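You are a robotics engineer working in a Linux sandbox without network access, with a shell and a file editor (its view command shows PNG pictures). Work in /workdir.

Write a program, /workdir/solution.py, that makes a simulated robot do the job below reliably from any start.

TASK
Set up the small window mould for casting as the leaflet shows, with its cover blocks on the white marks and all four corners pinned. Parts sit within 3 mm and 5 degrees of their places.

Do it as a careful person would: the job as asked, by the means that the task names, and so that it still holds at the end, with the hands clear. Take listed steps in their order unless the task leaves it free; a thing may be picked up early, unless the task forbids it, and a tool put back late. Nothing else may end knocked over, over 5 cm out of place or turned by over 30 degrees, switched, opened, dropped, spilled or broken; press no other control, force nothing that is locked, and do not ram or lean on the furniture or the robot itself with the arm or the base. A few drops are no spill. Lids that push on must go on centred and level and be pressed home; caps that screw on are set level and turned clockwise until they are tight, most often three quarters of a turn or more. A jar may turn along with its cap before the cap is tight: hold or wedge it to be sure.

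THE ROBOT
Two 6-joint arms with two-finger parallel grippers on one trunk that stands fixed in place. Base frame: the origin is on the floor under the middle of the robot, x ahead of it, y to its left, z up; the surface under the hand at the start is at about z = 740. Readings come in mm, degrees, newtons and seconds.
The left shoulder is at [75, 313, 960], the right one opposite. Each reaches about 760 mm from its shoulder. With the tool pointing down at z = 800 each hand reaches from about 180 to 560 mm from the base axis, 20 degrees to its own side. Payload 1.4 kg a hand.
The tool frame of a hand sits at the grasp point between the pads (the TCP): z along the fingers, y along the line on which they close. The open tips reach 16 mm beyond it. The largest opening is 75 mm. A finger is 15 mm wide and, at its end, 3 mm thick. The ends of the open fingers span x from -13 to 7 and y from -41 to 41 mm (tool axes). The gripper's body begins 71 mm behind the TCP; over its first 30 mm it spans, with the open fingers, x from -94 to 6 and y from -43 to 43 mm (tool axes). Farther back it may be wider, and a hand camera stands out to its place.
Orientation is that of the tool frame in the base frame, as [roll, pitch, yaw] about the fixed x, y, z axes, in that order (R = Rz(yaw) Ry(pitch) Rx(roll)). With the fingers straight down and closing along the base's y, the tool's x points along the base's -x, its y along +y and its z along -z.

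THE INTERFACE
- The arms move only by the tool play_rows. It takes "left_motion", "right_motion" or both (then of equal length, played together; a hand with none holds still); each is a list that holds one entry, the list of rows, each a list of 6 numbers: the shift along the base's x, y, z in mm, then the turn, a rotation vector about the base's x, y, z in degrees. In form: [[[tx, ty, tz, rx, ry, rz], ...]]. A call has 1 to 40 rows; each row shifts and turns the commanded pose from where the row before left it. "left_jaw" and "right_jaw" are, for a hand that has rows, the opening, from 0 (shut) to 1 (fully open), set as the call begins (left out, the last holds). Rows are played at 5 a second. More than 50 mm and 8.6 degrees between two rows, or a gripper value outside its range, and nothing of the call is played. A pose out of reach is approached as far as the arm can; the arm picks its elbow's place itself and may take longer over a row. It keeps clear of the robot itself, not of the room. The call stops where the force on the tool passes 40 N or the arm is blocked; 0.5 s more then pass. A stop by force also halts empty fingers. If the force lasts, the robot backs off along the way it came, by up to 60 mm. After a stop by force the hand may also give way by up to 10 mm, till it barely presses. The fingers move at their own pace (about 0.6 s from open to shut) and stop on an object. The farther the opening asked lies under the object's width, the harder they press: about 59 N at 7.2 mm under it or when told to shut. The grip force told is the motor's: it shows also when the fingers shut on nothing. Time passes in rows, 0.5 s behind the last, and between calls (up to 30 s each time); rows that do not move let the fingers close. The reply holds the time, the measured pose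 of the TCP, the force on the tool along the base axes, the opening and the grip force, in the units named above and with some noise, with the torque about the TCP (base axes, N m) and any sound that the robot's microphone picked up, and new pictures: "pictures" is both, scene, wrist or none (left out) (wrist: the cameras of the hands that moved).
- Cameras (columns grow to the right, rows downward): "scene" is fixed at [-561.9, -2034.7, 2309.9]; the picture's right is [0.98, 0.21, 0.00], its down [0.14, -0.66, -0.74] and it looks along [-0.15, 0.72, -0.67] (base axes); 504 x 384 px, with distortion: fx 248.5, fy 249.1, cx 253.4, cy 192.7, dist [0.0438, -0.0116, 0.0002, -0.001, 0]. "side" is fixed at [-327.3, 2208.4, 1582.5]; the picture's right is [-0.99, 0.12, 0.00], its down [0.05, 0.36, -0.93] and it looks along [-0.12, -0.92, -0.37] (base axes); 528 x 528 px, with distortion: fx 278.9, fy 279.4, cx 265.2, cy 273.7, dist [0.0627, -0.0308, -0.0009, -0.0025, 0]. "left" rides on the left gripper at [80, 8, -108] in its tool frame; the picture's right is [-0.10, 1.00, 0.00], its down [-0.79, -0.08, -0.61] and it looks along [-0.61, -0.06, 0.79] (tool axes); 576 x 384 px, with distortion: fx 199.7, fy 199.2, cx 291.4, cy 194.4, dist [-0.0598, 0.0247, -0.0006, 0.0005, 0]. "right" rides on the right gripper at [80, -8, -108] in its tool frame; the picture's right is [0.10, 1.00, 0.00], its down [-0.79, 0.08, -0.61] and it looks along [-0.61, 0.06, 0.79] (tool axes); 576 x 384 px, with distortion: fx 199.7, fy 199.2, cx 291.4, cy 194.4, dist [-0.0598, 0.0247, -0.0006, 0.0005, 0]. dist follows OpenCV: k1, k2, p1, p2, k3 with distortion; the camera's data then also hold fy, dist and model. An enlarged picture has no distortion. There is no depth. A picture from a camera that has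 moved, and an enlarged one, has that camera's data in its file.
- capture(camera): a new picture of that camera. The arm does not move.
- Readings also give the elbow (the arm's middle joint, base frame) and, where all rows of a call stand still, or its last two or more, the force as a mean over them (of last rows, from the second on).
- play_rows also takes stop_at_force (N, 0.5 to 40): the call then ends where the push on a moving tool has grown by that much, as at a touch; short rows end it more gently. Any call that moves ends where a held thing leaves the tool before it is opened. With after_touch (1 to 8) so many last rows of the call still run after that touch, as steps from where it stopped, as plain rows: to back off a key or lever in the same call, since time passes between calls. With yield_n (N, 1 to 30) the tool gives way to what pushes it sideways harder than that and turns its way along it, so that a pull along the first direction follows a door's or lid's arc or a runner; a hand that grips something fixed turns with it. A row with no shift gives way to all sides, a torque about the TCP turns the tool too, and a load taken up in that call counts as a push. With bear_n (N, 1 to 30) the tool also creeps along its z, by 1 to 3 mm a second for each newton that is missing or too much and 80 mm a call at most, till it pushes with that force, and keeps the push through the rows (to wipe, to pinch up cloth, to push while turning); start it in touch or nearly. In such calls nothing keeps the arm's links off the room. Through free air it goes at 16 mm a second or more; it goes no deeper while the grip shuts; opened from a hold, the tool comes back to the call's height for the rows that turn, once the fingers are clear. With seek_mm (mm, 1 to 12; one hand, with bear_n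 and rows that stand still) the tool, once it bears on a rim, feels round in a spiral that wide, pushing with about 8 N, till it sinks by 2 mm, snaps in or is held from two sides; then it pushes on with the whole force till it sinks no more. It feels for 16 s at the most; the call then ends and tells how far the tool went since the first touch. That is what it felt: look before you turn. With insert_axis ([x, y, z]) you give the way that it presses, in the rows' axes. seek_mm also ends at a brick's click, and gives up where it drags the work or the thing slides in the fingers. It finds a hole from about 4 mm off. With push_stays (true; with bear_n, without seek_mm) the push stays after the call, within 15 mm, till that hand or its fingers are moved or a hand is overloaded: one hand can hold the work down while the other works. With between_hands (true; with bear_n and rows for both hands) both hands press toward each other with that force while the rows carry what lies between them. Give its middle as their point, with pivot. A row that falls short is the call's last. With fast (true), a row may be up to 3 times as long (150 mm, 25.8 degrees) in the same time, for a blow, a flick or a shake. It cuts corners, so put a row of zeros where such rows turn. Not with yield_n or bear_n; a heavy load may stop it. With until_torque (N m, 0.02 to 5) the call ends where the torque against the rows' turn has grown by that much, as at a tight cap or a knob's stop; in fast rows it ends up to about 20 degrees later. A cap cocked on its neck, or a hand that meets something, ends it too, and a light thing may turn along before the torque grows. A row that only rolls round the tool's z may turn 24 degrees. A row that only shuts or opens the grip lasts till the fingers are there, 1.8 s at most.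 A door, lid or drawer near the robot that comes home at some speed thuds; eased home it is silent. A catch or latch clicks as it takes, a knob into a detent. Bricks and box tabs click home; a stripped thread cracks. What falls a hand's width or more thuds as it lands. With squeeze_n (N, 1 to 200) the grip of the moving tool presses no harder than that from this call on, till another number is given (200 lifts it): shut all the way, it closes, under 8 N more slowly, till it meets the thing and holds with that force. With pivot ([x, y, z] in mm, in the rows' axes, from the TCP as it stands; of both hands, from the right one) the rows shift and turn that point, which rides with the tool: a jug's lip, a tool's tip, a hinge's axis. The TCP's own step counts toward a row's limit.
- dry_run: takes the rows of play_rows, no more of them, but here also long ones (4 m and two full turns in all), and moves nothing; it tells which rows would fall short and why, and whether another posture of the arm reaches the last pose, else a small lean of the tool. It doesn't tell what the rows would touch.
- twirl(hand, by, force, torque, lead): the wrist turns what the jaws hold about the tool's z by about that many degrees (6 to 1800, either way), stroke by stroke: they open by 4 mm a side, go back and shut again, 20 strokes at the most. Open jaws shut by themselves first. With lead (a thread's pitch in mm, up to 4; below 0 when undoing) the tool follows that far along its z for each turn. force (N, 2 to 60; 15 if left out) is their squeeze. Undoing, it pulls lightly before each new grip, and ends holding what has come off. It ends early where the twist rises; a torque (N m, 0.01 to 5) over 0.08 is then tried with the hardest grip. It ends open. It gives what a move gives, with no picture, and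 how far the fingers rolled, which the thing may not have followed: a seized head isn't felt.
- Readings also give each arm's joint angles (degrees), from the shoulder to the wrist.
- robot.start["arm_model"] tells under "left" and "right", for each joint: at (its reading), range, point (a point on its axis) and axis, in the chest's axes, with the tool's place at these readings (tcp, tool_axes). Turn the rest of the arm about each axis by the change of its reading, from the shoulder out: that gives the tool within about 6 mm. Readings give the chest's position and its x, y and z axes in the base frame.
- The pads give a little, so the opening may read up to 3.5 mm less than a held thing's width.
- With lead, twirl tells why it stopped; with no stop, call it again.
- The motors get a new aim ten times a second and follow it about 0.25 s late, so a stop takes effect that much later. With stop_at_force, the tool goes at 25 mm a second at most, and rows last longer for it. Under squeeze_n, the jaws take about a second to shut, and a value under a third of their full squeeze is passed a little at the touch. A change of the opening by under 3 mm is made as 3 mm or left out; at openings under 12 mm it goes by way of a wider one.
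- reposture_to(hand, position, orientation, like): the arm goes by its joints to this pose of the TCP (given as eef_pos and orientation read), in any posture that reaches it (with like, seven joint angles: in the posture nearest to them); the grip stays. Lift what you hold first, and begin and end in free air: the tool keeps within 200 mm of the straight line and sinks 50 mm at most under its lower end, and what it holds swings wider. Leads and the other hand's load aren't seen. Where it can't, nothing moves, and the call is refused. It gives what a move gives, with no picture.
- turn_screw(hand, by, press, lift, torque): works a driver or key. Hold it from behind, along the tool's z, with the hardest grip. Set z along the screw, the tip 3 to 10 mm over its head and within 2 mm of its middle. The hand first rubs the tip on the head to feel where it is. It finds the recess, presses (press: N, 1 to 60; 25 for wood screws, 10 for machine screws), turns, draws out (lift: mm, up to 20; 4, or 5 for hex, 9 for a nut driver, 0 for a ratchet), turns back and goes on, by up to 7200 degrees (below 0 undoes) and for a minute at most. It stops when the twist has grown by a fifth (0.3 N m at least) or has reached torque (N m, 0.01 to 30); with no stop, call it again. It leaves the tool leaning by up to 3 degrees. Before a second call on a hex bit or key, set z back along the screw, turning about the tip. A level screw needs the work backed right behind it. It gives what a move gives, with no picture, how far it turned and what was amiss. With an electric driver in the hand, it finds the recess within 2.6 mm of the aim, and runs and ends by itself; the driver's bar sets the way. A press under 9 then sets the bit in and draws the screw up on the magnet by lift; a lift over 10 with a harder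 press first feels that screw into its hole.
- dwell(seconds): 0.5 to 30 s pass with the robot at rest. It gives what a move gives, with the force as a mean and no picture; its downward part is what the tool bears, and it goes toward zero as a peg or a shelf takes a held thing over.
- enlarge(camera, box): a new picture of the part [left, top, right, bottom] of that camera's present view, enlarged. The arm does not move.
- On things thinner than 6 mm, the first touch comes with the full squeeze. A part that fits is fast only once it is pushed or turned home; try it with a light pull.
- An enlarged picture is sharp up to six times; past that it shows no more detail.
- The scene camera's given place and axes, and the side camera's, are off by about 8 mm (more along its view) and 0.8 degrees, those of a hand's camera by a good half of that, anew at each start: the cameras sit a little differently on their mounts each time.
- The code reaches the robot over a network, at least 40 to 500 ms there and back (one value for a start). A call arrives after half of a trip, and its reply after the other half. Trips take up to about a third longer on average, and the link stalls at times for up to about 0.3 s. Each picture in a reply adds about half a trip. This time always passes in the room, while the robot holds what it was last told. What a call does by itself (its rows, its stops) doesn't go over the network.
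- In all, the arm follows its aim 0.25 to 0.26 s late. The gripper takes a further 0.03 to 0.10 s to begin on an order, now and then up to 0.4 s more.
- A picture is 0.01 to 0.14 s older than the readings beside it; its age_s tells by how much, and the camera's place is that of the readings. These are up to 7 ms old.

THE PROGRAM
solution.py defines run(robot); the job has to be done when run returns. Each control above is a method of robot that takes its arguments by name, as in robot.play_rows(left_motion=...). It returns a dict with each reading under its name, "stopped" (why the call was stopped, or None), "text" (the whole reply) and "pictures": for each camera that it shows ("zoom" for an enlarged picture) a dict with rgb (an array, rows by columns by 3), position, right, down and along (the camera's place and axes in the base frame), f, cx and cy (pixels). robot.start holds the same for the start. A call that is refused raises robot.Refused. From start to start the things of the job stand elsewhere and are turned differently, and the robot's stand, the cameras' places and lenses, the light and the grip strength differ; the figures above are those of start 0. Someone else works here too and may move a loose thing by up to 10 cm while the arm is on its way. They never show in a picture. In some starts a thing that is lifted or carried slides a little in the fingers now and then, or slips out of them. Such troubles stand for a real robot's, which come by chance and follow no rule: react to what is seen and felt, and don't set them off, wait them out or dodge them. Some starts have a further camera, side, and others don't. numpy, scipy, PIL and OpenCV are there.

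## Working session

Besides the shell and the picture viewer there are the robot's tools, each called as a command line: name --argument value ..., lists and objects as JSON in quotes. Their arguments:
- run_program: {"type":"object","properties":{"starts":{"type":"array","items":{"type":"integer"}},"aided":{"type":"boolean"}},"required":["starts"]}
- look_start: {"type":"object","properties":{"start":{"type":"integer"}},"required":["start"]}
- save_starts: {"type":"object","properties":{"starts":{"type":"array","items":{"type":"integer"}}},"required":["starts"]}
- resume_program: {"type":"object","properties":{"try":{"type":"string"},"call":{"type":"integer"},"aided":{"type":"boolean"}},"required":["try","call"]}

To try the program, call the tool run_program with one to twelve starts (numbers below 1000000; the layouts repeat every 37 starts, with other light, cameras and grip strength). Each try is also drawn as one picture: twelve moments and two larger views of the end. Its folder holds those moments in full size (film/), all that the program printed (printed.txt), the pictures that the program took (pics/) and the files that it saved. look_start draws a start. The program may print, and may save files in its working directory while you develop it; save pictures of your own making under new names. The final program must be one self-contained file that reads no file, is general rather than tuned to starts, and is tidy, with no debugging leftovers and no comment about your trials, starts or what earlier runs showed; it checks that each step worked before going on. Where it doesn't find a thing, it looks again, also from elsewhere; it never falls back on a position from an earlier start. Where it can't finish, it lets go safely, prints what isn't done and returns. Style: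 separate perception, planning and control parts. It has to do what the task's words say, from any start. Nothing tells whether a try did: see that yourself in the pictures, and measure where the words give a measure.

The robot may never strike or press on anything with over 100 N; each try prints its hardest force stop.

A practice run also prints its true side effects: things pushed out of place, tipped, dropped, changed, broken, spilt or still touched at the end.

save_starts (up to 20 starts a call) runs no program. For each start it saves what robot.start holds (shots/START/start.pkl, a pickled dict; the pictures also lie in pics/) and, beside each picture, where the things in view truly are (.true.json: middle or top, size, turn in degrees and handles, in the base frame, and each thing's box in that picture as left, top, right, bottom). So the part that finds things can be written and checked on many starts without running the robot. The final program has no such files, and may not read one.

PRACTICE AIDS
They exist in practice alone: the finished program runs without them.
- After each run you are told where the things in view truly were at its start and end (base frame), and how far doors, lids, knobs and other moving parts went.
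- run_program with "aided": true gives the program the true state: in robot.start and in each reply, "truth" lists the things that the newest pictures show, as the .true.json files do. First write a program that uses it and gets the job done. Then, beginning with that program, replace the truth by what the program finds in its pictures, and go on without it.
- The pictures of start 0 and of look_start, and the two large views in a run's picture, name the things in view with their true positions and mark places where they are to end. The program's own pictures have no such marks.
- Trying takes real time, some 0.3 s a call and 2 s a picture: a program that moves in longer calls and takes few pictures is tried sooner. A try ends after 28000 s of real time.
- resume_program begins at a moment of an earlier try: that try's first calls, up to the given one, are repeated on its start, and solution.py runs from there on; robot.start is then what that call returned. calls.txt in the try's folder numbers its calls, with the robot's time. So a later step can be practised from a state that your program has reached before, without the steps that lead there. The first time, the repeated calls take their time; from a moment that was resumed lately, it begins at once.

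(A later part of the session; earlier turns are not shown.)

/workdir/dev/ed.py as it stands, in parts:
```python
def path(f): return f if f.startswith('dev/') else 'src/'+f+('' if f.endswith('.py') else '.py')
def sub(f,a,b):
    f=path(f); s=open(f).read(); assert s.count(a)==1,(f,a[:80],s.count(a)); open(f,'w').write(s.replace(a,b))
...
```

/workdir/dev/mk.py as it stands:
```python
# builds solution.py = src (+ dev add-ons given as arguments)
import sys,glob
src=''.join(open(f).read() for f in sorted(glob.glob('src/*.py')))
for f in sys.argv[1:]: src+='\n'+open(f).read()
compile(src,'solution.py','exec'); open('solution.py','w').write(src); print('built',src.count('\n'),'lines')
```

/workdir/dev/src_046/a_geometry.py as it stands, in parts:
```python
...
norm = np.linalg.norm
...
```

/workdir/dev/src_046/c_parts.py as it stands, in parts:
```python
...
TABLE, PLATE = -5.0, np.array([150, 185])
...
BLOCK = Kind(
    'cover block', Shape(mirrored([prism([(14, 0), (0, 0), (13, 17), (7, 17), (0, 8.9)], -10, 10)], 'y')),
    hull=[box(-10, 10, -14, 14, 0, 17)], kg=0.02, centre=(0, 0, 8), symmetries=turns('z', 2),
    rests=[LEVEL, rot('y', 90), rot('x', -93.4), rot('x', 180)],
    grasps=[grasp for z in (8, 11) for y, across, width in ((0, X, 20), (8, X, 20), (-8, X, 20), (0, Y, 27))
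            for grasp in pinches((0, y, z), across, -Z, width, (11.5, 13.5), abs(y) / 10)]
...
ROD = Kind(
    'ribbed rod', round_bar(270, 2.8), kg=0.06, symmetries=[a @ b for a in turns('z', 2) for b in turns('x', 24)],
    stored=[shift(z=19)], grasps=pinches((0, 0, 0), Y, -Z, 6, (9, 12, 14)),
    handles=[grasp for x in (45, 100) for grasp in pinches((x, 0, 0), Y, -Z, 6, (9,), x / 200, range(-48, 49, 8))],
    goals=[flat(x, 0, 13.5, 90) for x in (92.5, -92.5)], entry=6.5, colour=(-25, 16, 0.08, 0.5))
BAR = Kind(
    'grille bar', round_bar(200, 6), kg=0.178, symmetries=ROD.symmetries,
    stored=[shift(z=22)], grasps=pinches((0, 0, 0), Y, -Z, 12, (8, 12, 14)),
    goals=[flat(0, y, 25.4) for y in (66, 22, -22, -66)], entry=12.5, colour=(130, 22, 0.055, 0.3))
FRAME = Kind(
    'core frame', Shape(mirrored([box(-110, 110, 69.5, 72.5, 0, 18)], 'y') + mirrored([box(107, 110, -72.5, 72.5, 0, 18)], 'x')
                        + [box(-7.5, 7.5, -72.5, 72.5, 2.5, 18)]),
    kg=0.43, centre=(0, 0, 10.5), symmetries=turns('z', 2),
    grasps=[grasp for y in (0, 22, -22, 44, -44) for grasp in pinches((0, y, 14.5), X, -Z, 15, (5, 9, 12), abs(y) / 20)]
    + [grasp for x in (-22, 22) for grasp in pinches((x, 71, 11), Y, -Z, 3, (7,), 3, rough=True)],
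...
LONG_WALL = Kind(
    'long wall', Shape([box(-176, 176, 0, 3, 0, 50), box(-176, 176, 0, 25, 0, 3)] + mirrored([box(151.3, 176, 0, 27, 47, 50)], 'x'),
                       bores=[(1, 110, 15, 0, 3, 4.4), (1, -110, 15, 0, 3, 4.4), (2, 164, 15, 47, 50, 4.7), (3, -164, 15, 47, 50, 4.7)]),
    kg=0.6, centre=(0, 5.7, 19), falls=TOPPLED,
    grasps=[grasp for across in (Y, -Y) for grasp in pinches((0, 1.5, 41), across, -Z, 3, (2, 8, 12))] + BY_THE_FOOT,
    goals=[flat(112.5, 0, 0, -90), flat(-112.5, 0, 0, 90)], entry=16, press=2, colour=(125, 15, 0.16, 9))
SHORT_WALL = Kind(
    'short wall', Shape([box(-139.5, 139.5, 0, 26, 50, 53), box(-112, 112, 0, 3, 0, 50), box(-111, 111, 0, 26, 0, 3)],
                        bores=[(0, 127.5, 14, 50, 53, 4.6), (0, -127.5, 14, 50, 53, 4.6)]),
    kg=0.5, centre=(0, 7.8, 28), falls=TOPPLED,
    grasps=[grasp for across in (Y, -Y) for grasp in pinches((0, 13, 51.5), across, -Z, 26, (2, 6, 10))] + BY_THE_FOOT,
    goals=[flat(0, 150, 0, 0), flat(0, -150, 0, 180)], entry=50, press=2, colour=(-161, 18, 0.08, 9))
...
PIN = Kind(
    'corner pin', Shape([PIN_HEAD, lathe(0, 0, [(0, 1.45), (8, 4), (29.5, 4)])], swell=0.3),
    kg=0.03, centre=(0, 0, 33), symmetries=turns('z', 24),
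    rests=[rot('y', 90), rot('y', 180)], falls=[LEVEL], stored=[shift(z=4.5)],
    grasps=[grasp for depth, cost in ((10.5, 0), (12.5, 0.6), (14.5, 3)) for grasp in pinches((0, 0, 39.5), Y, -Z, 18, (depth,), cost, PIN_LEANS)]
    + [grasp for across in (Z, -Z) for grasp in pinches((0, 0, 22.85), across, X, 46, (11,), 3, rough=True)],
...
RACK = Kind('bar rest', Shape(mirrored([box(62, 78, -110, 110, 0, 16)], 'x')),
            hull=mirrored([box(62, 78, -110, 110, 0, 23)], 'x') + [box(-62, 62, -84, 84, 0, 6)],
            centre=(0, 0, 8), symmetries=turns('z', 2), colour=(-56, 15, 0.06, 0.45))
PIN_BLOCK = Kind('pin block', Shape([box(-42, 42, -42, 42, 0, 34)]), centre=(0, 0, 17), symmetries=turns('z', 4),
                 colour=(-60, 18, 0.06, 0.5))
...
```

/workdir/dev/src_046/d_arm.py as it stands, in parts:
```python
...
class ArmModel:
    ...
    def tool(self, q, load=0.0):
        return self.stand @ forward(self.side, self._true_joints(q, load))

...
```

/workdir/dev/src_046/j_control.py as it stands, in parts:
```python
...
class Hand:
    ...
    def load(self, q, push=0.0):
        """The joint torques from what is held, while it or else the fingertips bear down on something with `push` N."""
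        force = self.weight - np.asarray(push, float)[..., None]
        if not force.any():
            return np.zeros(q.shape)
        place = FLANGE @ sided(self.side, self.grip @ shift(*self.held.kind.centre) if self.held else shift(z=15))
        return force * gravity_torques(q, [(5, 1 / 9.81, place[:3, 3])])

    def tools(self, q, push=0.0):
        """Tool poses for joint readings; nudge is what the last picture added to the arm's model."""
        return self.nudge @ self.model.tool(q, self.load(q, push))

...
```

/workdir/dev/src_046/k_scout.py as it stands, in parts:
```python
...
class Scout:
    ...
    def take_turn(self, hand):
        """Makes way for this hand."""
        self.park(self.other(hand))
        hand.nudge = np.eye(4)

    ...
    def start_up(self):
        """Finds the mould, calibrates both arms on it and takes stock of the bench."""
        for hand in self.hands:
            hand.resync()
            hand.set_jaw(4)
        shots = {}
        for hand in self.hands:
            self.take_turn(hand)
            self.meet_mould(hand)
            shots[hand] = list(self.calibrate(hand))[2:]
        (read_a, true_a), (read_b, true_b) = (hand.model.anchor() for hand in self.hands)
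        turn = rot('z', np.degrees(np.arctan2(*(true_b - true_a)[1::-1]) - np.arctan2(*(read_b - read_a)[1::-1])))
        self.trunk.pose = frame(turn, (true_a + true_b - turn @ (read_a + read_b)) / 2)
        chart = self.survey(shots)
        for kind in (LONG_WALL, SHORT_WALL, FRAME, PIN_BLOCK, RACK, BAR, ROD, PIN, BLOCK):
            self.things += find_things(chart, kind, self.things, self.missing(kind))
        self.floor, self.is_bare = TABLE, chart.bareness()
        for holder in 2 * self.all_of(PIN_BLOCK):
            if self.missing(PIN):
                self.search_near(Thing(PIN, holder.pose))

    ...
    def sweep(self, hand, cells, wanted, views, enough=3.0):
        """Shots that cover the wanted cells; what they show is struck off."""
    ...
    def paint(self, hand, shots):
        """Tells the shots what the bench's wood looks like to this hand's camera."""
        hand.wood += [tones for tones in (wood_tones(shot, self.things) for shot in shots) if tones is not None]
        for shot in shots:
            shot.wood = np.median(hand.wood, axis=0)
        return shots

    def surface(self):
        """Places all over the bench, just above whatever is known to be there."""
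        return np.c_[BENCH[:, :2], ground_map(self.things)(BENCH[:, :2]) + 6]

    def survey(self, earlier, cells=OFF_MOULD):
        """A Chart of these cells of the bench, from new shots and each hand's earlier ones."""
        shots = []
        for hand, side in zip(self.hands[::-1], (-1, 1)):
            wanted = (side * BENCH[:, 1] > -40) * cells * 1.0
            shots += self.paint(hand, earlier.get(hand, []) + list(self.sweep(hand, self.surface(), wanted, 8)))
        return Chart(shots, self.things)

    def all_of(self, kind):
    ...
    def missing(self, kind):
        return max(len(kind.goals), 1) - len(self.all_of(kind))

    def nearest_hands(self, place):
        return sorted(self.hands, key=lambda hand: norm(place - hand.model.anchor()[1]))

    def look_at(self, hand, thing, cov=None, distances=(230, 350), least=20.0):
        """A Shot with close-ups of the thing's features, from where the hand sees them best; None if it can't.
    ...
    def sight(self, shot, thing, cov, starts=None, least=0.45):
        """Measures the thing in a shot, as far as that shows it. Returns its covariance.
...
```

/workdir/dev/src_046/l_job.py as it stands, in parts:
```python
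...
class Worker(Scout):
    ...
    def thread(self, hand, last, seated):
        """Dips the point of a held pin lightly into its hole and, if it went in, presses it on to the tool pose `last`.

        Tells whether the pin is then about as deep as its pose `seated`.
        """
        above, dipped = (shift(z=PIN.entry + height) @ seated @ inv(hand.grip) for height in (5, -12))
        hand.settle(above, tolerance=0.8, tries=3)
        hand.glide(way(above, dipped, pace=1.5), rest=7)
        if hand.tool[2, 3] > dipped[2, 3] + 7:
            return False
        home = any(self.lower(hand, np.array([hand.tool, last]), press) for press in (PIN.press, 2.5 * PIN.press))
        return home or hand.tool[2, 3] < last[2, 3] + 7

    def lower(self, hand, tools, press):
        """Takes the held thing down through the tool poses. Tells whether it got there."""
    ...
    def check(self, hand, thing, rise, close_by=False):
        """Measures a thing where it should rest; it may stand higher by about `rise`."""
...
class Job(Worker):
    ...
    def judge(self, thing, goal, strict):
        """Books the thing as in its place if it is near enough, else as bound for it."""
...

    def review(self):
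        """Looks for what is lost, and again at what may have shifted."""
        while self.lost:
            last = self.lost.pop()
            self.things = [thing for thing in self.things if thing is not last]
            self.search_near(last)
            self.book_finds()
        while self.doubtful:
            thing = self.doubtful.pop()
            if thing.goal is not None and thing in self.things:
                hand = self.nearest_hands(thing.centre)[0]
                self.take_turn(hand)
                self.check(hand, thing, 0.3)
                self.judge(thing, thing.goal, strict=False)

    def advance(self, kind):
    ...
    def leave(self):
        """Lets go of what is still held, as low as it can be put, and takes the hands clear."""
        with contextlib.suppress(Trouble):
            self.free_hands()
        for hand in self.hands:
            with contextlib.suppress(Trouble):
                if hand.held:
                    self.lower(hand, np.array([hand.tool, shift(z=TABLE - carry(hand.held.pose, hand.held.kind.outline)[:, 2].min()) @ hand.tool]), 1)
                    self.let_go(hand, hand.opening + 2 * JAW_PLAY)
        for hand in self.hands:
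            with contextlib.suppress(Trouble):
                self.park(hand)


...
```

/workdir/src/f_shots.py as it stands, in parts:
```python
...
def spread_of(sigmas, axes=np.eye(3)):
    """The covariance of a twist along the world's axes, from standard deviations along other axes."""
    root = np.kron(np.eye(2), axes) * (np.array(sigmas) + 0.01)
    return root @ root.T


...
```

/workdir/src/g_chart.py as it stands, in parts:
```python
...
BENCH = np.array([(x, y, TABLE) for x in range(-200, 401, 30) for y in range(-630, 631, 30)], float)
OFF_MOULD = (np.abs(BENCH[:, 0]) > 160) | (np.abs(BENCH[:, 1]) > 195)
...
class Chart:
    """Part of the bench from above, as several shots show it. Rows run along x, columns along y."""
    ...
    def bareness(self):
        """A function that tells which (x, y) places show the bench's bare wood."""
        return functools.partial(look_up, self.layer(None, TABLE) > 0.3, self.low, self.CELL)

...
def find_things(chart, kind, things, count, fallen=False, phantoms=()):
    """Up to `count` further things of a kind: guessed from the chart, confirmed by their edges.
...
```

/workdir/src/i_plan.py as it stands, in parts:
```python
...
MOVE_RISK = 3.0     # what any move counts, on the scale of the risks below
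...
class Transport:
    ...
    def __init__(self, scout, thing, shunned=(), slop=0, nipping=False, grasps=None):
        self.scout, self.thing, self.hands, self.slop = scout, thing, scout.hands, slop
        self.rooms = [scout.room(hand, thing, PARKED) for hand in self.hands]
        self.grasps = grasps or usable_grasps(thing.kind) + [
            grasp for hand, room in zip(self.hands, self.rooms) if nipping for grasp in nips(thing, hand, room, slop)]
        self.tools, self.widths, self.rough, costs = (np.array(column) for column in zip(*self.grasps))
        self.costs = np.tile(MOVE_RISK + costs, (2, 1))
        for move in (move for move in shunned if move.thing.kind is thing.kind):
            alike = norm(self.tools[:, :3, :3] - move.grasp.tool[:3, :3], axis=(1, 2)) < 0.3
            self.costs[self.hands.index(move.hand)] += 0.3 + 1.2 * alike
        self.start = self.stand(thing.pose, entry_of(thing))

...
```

```bash
cd /workdir && export OMP_NUM_THREADS=1 && sed -n 165,290p src/f_shots.py; grep -n "colour" src/c_parts.py | cut -c1-170; cat > dev/q2.py <<'E'
import sys; sys.path.insert(0,'dev')
from lib import *
W=[]
for d in sorted(glob.glob('runs/04[4-6]_start*')+glob.glob('runs/037_start*')):
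    for h in pickle.load(open(d+'/last.pkl','rb'))['hands']:
        if h['wood']: W.append(np.median(h['wood'],0))
print(np.percentile(W,[0,10,50,90,100],axis=0))
E
python dev/q2.py
```

```text
    root = np.kron(np.eye(2), axes) * (np.array(sigmas) + 0.01)
    return root @ root.T


def doubt(cov):
    """The standard deviation of a place, in the direction in which it is known worst."""
    return np.sqrt(np.linalg.eigvalsh(cov[:3, :3])[-1])


def fit_thing(shots, thing, things, cov, search):
    """The Fit of a twist about the thing's centre that lays it on the shots' edges."""
    pose, centre = thing.pose, thing.centre
    return Fit([sight for shot in shots for sight in shot.sights(
        thing.kind.shape, lambda x, back=inv(shot.camera): back @ nudged(pose, centre, x), shot.blockers(things, thing),
        gap=2.0 if thing.kind.small else 3.0)], cov, search)


def best_fit(shots, thing, things, cov, starts):
    """Gives the thing the pose that explains the edges best. Returns the Fit and the start that led there.

    A wide search can be lured away by strong edges nearby, so a narrow one is a rival to it.
    """
    tried = []
    for start, shares in [(starts[0], (0.1, 0.1))] + [(start, (1.0, 0.16)) for start in starts]:
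        thing.pose = start
        for share, search in zip(shares, (True, False)):
            fit = fit_thing(shots, thing, things, share * cov, search)
            thing.pose = nudged(thing.pose, thing.centre, fit.x)
        tried.append((fit, start, thing.pose))
        if len(starts) == 1 and thing.kind.small and fit.support > 0.88:
            break
    fit, start, thing.pose = max(tried, key=lambda entry: entry[0].score)
    return fit, start


def rival_poses(thing, slides=(0,), turned=True):
    """Poses that a rough sighting leaves open: slid along the thing's length, or turned where it rests."""
    kind, yaws = thing.kind, (0,)
    if turned and kind.small and not is_standing_pin(thing):
        yaws = range(0, 180 if kind is BLOCK else 360, 30)
    elif turned and len(kind.symmetries) == 1:
        yaws = (0, 180)
    return [nudged(thing.pose @ shift(slide), carry(thing.pose, kind.middle), (0, 0, 0, 0, 0, yaw))
            for slide in (slides if kind in (LONG_WALL, SHORT_WALL) else (0,)) for yaw in yaws]


def tumbled_poses(thing):
    """The poses of a small thing in all the ways it can lie at its place; the rival poses of a large one."""
    kind = thing.kind
    if not kind.small:
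        return rival_poses(thing, (0, -12, 12))
    place = np.r_[carry(thing.pose, kind.middle)[:2], carry(thing.pose, kind.painted.corners)[:, 2].min()]
    poses = [thing.pose]
    for rest, yaw in itertools.product(kind.lies, range(0, 360, 30)):
        pose = flat(*place, yaw) @ shift(*-carry(rest, kind.middle)[:2]) @ rest
        if all(Thing(kind, pose).misfit(other)[1] > 5 for other in poses):
            poses.append(pose)
    return poses


def slipped_poses(thing, tool):
    """The poses of a held thing after it has slid or turned between the pads."""
    pads = tool @ shift(z=11)
    return [pads @ frame(rot('y', turn), (x, 0, z)) @ inv(pads) @ thing.pose
            for turn, x, z in itertools.product((0, 14, -14, 28, -28), (0, 7, -7), (0, 7, -7))]


def bar_ends(shot, thing, things):
    """For each end of a round bar that the shot shows: how far along its axis it is off, and the variance of that.

    The end is where the bar's side stops looking as it does farther in.
    """
    half, radius = thing.kind.shape.corners[:, :2].max(0)
    eye, beyond = carry(inv(thing.pose), shot.camera[:3, 3]), np.arange(-85, 50, 0.25)
    angles = np.arctan2(eye[2], eye[1]) + np.radians(np.linspace(-36, 36, 5))
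    for sign in (1, -1):
        side = np.stack(np.broadcast_arrays(sign * (half + beyond[:, None]), radius * np.cos(angles), radius * np.sin(angles)), -1)
        side = carry(thing.pose, side)
        unhidden, found = shot.shows(side[:, 2], things, thing), []
        for view in shot.views:
            local = carry(inv(view.stated) @ shot.views[0].stated @ inv(shot.camera), side)
            seen, pixels = unhidden & view.shows(local[:, 2]), view.project(local)
            red, green, blue = np.log(view.colours(pixels) + 8).transpose(2, 0, 1)
            looks = ndimage.gaussian_filter1d(np.dstack([red - green, blue - green, green / 4]), 1.5, axis=0)
            end = -45.0
            for _ in range(2):
                inner = seen & (beyond < end - 3) & (beyond > end - 30)
                if inner.sum() < 30:
                    break
                unlike = norm(looks - np.median(looks[inner], axis=0), axis=2).mean(1)
                evidence = np.clip(1 - unlike / (2 * np.percentile(unlike[inner], 75) + 0.035), -0.7, 0.7) * seen
                total = np.cumsum(evidence)
                k = np.argmax(total)
                end = beyond[k]
            else:
                if 40 < k < len(beyond) - 24 and seen[k - 16:k + 16].all() and total[k] - total[k + 20] > 4:
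                    mm_per_pixel = 0.25 / norm(pixels[k + 1, 2] - pixels[k, 2])
                    face = radius * max(sign * eye[0] - half, 0) / norm(eye[1:])
                    found.append((sign * (end - face), 0.3 + mm_per_pixel ** 2 + face ** 2))
        if found:
            yield min(found, key=lambda entry: entry[1])


def measure(shot, thing, things, cov, starts=None):
    """Corrects the thing's pose, whose covariance is cov, and the camera's by the edges of one shot.

    What the picture shows of their relative pose is shared out by how uncertain each is.
    Returns the Fit and the thing's new covariance.
    """
    A = adjoint(shift(*-thing.centre) @ shot.camera)
    both = cov + A @ shot.cov @ A.T
    fit, start = best_fit([shot], thing, things, both, starts or [thing.pose])
    seen, centre, gain = thing.pose, carry(start, thing.kind.centre), cov @ inv(both)
    thing.pose = nudged(start, centre, gain @ np.r_[thing.centre - centre, step(start, seen)[3:]])
    shot.camera = thing.pose @ inv(seen) @ shot.camera
    cov = cov - gain @ cov + gain @ inv(inv(both) + fit.information) @ gain.T
    ends = np.array(list(bar_ends(shot, thing, things) if thing.kind.shape.endless else ()))
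    if len(ends):
        slide, weight = np.average(ends[:, 0], weights=1 / ends[:, 1], returned=True)
        along = np.r_[thing.pose[:3, 0], 0, 0, 0]
        gain = cov @ along / (along @ both @ along + 1 / weight + (np.var(ends[:, 0]) if len(ends) == 2 else 1.5))
        thing.pose, cov = thing.pose @ shift(gain @ along * slide), cov - np.outer(gain, along @ cov)
    return fit, cov

31:    stored is its pose in its holder. painted is the part of its shape that has its colour and on which it rests.
34:    colour is (hue, hue's half width, least and most saturation) against the bench's wood, see Shot.tint.
38:                 stored=(), grasps=(), handles=(), goals=(), entry=0.0, press=0.0, squeeze=200, colour=None, painted=None):
39:        self.name, self.shape, self.kg, self.centre, self.colour = name, shape, kg, np.array(centre, float), colour
111:    goals=[flat(x, y, 0, 90) for x, y in MARKS], squeeze=20, colour=(139, 28, 0.035, 0.2))
116:    goals=[flat(x, 0, 13.5, 90) for x in (92.5, -92.5)], entry=6.5, colour=(-25, 16, 0.08, 0.5))
120:    goals=[flat(0, y, 25.4) for y in (66, 22, -22, -66)], entry=12.5, colour=(130, 22, 0.055, 0.3))
129:    goals=[flat(0, 0, 31.9, 90)], entry=12.5, press=2, colour=(-86, 15, 0.11, 9))
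136:    goals=[flat(112.5, 0, 0, -90), flat(-112.5, 0, 0, 90)], entry=16, press=2, colour=(125, 15, 0.16, 9))
142:    goals=[flat(0, 150, 0, 0), flat(0, -150, 0, 180)], entry=50, press=2, colour=(-161, 18, 0.08, 9))
152:    colour=(0, 11, 0.16, 9), painted=Shape([PIN_HEAD]))
157:            centre=(0, 0, 8), symmetries=turns('z', 2), colour=(-56, 15, 0.06, 0.45))
159:                 colour=(-60, 18, 0.06, 0.5))
[[ 0.04 -0.18  4.94]
 [ 0.06 -0.14  4.97]
 [ 0.1  -0.12  5.11]
 [ 0.12 -0.08  5.19]
 [ 0.13 -0.05  5.22]]
```

```bash
cd /workdir && export OMP_NUM_THREADS=1 && grep -h "stock.*SHORT" runs/04[4-6]_start*/log.txt runs/037*/log.txt | cut -c1-60 | awk '{print $2,$3}' | sort | uniq -c; cat > dev/ee.py <<'E'
from ed import *
sub('l_job.py',"""        home = any(self.lower(hand, np.array([hand.tool, last]), press) for press in (PIN.press, 2.5 * PIN.press))
        return home or hand.tool[2, 3] < last[2, 3] + 7
""","""        with contextlib.suppress(Trouble):
            for press in (PIN.press, 2.2 * PIN.press):
                if self.lower(hand, np.array([hand.tool, last]), press) or hand.tool[2, 3] < last[2, 3] + 2.2:
                    return True
        return hand.tool[2, 3] < last[2, 3] + 7
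""")
sub('l_job.py',"""            if thing.goal is not None and thing in self.things:
                hand = self.nearest_hands(thing.centre)[0]
                self.take_turn(hand)
                self.check(hand, thing, 0.3)
                self.judge(thing, thing.goal, strict=False)
""","""            if thing.goal is not None and thing in self.things:
                self.recheck(thing)
""")
sub('l_job.py',"""    def review(self):
""","""    def recheck(self, thing):
        \"\"\"Looks at a placed part again. It counts as shifted or missing only if both hands' cameras say so.\"\"\"
        goal, booked, (near, far) = thing.goal, thing.pose, self.nearest_hands(thing.centre)
        self.take_turn(near)
        with contextlib.suppress(Missing):
            self.check(near, thing, 0.3)
            if self.judge(thing, goal, strict=False):
                return
        self.take_turn(far)
        cov = spread_of((2.5, 2.5, 0.3, 0.3, 0.3, 3 if thing.kind.small else 0.7))
        shot = self.look_at(far, thing, cov)
        if shot is None:
            self.take_turn(near)
            shot = self.look_at(near, thing, cov)
        self.sight(shot, thing, cov, [thing.pose, booked], least=0.55)
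        self.judge(thing, goal, strict=False)

    def review(self):
""")
sub('i_plan.py',"""        self.costs = np.tile(MOVE_RISK + costs, (2, 1))
        for move in (move for move in shunned if move.thing.kind is thing.kind):
            alike = norm(self.tools[:, :3, :3] - move.grasp.tool[:3, :3], axis=(1, 2)) < 0.3
            self.costs[self.hands.index(move.hand)] += 0.3 + 1.2 * alike
""","""        failures = np.zeros((2, len(costs)))
        for move in (move for move in shunned if move.thing.kind is thing.kind):
            alike = norm(self.tools[:, :3, :3] - move.grasp.tool[:3, :3], axis=(1, 2)) < 0.3
            failures[self.hands.index(move.hand)] += np.where(alike, 1, 0.3)
        self.costs = MOVE_RISK + costs + 1.5 * failures ** 1.5
""")
sub('k_scout.py',"""        chart = self.survey(shots)
        for kind in (LONG_WALL, SHORT_WALL, FRAME, PIN_BLOCK, RACK, BAR, ROD, PIN, BLOCK):
            self.things += find_things(chart, kind, self.things, self.missing(kind))
        self.floor, self.is_bare = TABLE, chart.bareness()
""","""        self.take_stock(shots)

    def take_stock(self, shots):
        \"\"\"Finds what is on the bench, and surveys it again while one of the larger things has not turned up.\"\"\"
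        large = (LONG_WALL, SHORT_WALL, FRAME, PIN_BLOCK, RACK, BAR, ROD)
        for _ in range(3):
            chart = self.survey(shots)
            for kind in filter(self.missing, (*large, PIN, BLOCK)):
                self.things += find_things(chart, kind, self.things, self.missing(kind))
            if not any(map(self.missing, large)):
                break
        self.floor, self.is_bare = TABLE, chart.bareness()
""")
sub('k_scout.py',"""    def survey(self, earlier, cells=OFF_MOULD):
        \"\"\"A Chart of these cells of the bench, from new shots and each hand's earlier ones.\"\"\"
        shots = []
        for hand, side in zip(self.hands[::-1], (-1, 1)):
            wanted = (side * BENCH[:, 1] > -40) * cells * 1.0
            shots += self.paint(hand, earlier.get(hand, []) + list(self.sweep(hand, self.surface(), wanted, 8)))
        return Chart(shots, self.things)
""","""    def survey(self, shots, cells=OFF_MOULD):
        \"\"\"A Chart of these cells of the bench. shots holds each hand's earlier ones, and takes in the new.\"\"\"
        for hand, side in zip(self.hands[::-1], (-1, 1)):
            wanted = (side * BENCH[:, 1] > -40) * cells * 1.0
            shots[hand] = self.paint(hand, shots.get(hand, []) + list(self.sweep(hand, self.surface(), wanted, 8)))
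        return Chart(sum(shots.values(), []), self.things)
""")
E
python dev/ee.py; cat src/h_room.py
```

```text
      1 bar rest
      2 corner pin

# ============================================================================ planning: free space and routes

@functools.lru_cache(64)
def hand_balls(opening):
    """Spheres (x, y, z, radius) that fill the hand, in the tool's frame."""
    rows = ((13.5, 1.7, -5.5), (10.5, 2, -8), (6.5, 2.4, -10.5), (2, 2.8, -15), (-3, 3.2, -19), (-9, 4, -23), (-17, 5.3, -32),
            (-27, 8, -40), (-41, 11.5, -56), (-57, 14, -78))
    finger = [(x, r, z, r) for z, r, far in rows for x in np.linspace(far, 6.5 - r, 4 if z > 5 else 5)]
    finger += [(x, y, 15.5, 0) for x in (6, -6.5) for y in (0, 2.5)] + [(-84, y, -52, 10) for y in (5, 18)]
    finger = np.array(finger) + (0, opening / 2, 0, 0)
    body = [(x, y, -86, 19) for x in (-79, -56, -32, -9) for y in (-34, -11, 11, 34)]
    body += [(x, y, z, 9) for x in (-90, 2) for y in (-43, 43) for z in (-75, -97)]
    body += [(-44, 0, -125, 36), (-44, 0, -166, 45), (60, 0, -126, 14), (25, 0, -126, 14)]
    body += [(89, y, -124, 17) for y in (-16, 0, 16)]
    return np.vstack([finger, finger * (1, -1, 1, 1), body])


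def held_balls(kind, grip):
    return np.c_[carry(grip, kind.outline), np.zeros(len(kind.outline))]


def arm_boxes(model, q):
    """An arm's upper arm, forearm and hand as (pose, boxes)."""
    links = link_frames(q)
    return [(model.stand @ sided(model.side, links[1]), np.array([[(-55, -55, 0), (55, 55, 264)]])),
            (model.stand @ sided(model.side, links[2]), np.array([[(-115, -60, -60), (60, 60, 315)]])),
            (model.tool(q), np.array([[(-115, -75, -230), (127, 75, -58)], [(-95, -32, -58), (10, 32, -22)], [(-38, -16, -22), (10, 16, 18)]]))]


class Room:
    """Obstacles, as posed boxes over a level floor."""

    ROOMY = 34.0

    def __init__(self, posed_boxes, floor=TABLE):
        self.floor, self.boxes = floor, []
        for pose, boxes in posed_boxes:
            for low, high in boxes:
                corners = carry(pose, box(*np.c_[low, high].ravel()))
                self.boxes.append((inv(pose @ shift(*(low + high) / 2)), (high - low) / 2, corners.min(0), corners.max(0)))

    def gaps(self, poses, balls, cap=ROOMY, floor=True):
        """For each pose, how far the spheres that ride on it stay from all obstacles, up to cap."""
        centres = (poses[:, :3, :3] @ balls[:, :3].T + poses[:, :3, 3:]).transpose(1, 0, 2).reshape(3, -1).astype(np.float32)
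        radii = np.tile(balls[:, 3], len(poses)).astype(np.float32)
        gap = np.minimum(centres[2] - radii - (self.floor if floor else -np.inf), cap)
        lows, highs = centres - (radii + cap), centres + (radii + cap)
        least, most = lows.min(1), highs.max(1)
        for back, half, low, high in self.boxes:
            if (least < high).all() and (most > low).all():
                near = np.flatnonzero((lows[2] < high[2]) & (highs[0] > low[0]) & (lows[0] < high[0])
                                      & (highs[1] > low[1]) & (lows[1] < high[1]))
                outside = np.abs(carry(back, centres[:, near].T)) - half
                distance = norm(np.maximum(outside, 0), axis=1) + np.minimum(outside.max(1, initial=-99), 0)
                gap[near] = np.minimum(gap[near], distance - radii[near])
        return gap.reshape(len(poses), -1).min(1)


BODY = Room([(np.eye(4), TRUNK.boxes)])


def body_gaps(side, qs, balls, cap=Room.ROOMY):
    """How far the hand is from where its controller, which goes by the readings, halts it before the trunk."""
    poses, gaps = forward(side, qs), np.full(len(qs), float(cap))
    near = poses[:, 0, 3] < 350
    if near.any():
        gaps[near] = BODY.gaps(poses[near], balls, cap + 8) - 8
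    return gaps


def moved(poses, by):
    poses = np.array(poses)
    poses[..., :3, 3] += by
    return poses


def stride(poses, qs):
    """The size of the steps between neighbouring poses: mm, with turns counted in."""
    chord = norm(np.diff(poses[:, :3, :3], axis=0), axis=(1, 2)) / np.sqrt(8)
    return np.max([norm(np.diff(poses[:, :3, 3], axis=0), axis=1), 10 * np.degrees(np.arcsin(np.minimum(chord, 1))),
                   5 * np.abs(np.diff(qs, axis=0)).max(1)], axis=0)


def plan_route(hand, room, balls, goal, rng, least=4.0):
    """Joint readings from where the hand is to the goal readings, with the gap at each, or None.

    A lazily checked roadmap of poses around both ends and between them. Narrow stretches cost more,
    and so do, as the search goes on, the legs that are still unchecked.
    """
    ends = np.array([hand.q, goal])
    A, B = hand.tools(ends)

    def gaps_at(qs):
        return np.minimum(room.gaps(hand.tools(qs), balls), body_gaps(hand.side, qs, balls))

    least = min(least, gaps_at(ends).min() - 0.7)
    for spread in (1.0, 2.5):
        vias = [moved(T, heading * length) for T in (A, B) for length in (35, 75, 130)
                for heading in (Z, X, -T[:3, 2], unit(X + Z), unit(X + Y + Z), unit(X - Y + Z))]
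        vias += [moved(T, rng.normal(size=3) * (25, 25, 10)) for T in (A, B) for _ in range(int(8 * (spread - 1)))]
        for share in rng.uniform(size=int(16 * spread ** 2)):
            via = moved(stepped(A, step(A, B) * share), rng.normal(size=3) * (45, 45, 0) * spread)
            vias.append(moved(via, (0, 0, max(rng.uniform(90, 130 + 70 * spread) - via[2, 3], 0))))
        nodes = hand.joints(np.array(vias))
        nodes = nodes[hand.model.slack(nodes) > 2]
        nodes = np.vstack([ends, nodes[gaps_at(nodes) > least] if len(nodes) else nodes])
        places = hand.tools(nodes)[:, :3, 3]
        lengths = 15 + np.maximum(norm(places[:, None] - places, axis=2), 5 * np.abs(nodes[:, None] - nodes).max(2))
        costs, checked = np.full(lengths.shape, np.nan), {}
        for count in range(250):
            guess = np.where(np.isnan(costs), lengths * (1 + count / 10 + (count / 50) ** 3), costs)
            total, before = dijkstra(np.where(np.isfinite(guess), guess, 0), indices=1, return_predecessors=True)
            if not np.isfinite(total[0]):
                break
            chain = [0]
            while chain[-1] != 1:
                chain.append(before[chain[-1]])
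            legs = list(zip(chain, chain[1:]))
            fresh = [leg for leg in legs if leg not in checked]
            if not fresh:
                return tuple(np.concatenate([checked[leg][k] for leg in legs]) for k in (0, 1))
            i, j = fresh[-(count % 2)]
            qs = np.linspace(nodes[i], nodes[j], int(lengths[i, j] / 7) + 2)
            gaps = gaps_at(qs)
            checked[i, j], checked[j, i] = (qs, gaps), (qs[::-1], gaps[::-1])
            tight = np.mean(10 * (1 - gaps / Room.ROOMY) ** 2 + 70 * np.exp(-np.maximum(gaps, 0) / 5))
            costs[i, j] = costs[j, i] = lengths[i, j] * (1 + tight) if gaps.min() > least else np.inf
    return None


# ============================================================================ planning: where to look from

DOWN = np.diag([-1.0, 1.0, -1.0])


def tool_turn(yaw, lean, roll=0.0):
    """Fingers down, leaning forward by `lean` and sideways by `roll`, heading `yaw`."""
    return rot('z', yaw) @ rot('y', -lean) @ rot('x', roll) @ DOWN


def viewpoints(hand, room, targets, distances, rng, count=600, least=20.0):
    """Random, reachable and free tool poses whose camera has one of the targets in front of the fingers."""
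    shoulder, poses = hand.model.shoulder_place, []
    for target in targets[rng.integers(len(targets), size=count)]:
        heading = np.degrees(np.arctan2(*(target - shoulder)[1::-1]))
        R = tool_turn(heading + rng.uniform(-80, 80), rng.uniform(-35, 45), rng.normal() * 14)
        gaze = unit(np.array([rng.normal() * 0.25, rng.uniform(-0.6, -0.25), 1]))
        poses.append(frame(R, target - R @ carry(hand.model.seat, gaze * rng.uniform(*distances))))
    poses = np.array(poses)
    qs = hand.joints(poses)
    poses = poses[(slack(qs) > 7) & (qs[:, 2] > 42)]
    if len(poses):
        poses = poses[room.gaps(poses, hand_balls(40), cap=least + 1) > least]
    return poses[body_gaps(hand.side, hand.joints(poses), hand_balls(40), 9) > 8] if len(poses) else poses
```

```bash
cd /workdir && export OMP_NUM_THREADS=1 && ls runs/046_start20 | grep -v state | head -20; ls runs/046_start20/film; cat runs/046_start20/printed.txt | tail -5 | cut -c1-300; python dev/mk.py dev/hooks.py; python -m pyflakes solution.py 2>/dev/null | head
```

```text
calls.txt
data.pkl
film
film.png
last.pkl
log.txt
pics
printed.txt
prof.out
solution.py
00_0s.png
01_81s.png
02_147s.png
03_327s.png
04_518s.png
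05_908s.png
06_1120s.png
07_1540s.png
08_1902s.png
09_2605s.png
10_3044s.png
11_3432s.png
STATE 1052 cpu 328
calls 1053 t 3432.2 cpu 324 placed 19
wall {'reposture_to': 1, 'nreposture_to': 2, 'play_rows': 1487, 'nplay_rows': 747, 'play_rowsP': 192, 'nplay_rowsP': 171, 'enlarge': 91, 'nenlarge': 133}

built 2952 lines
```

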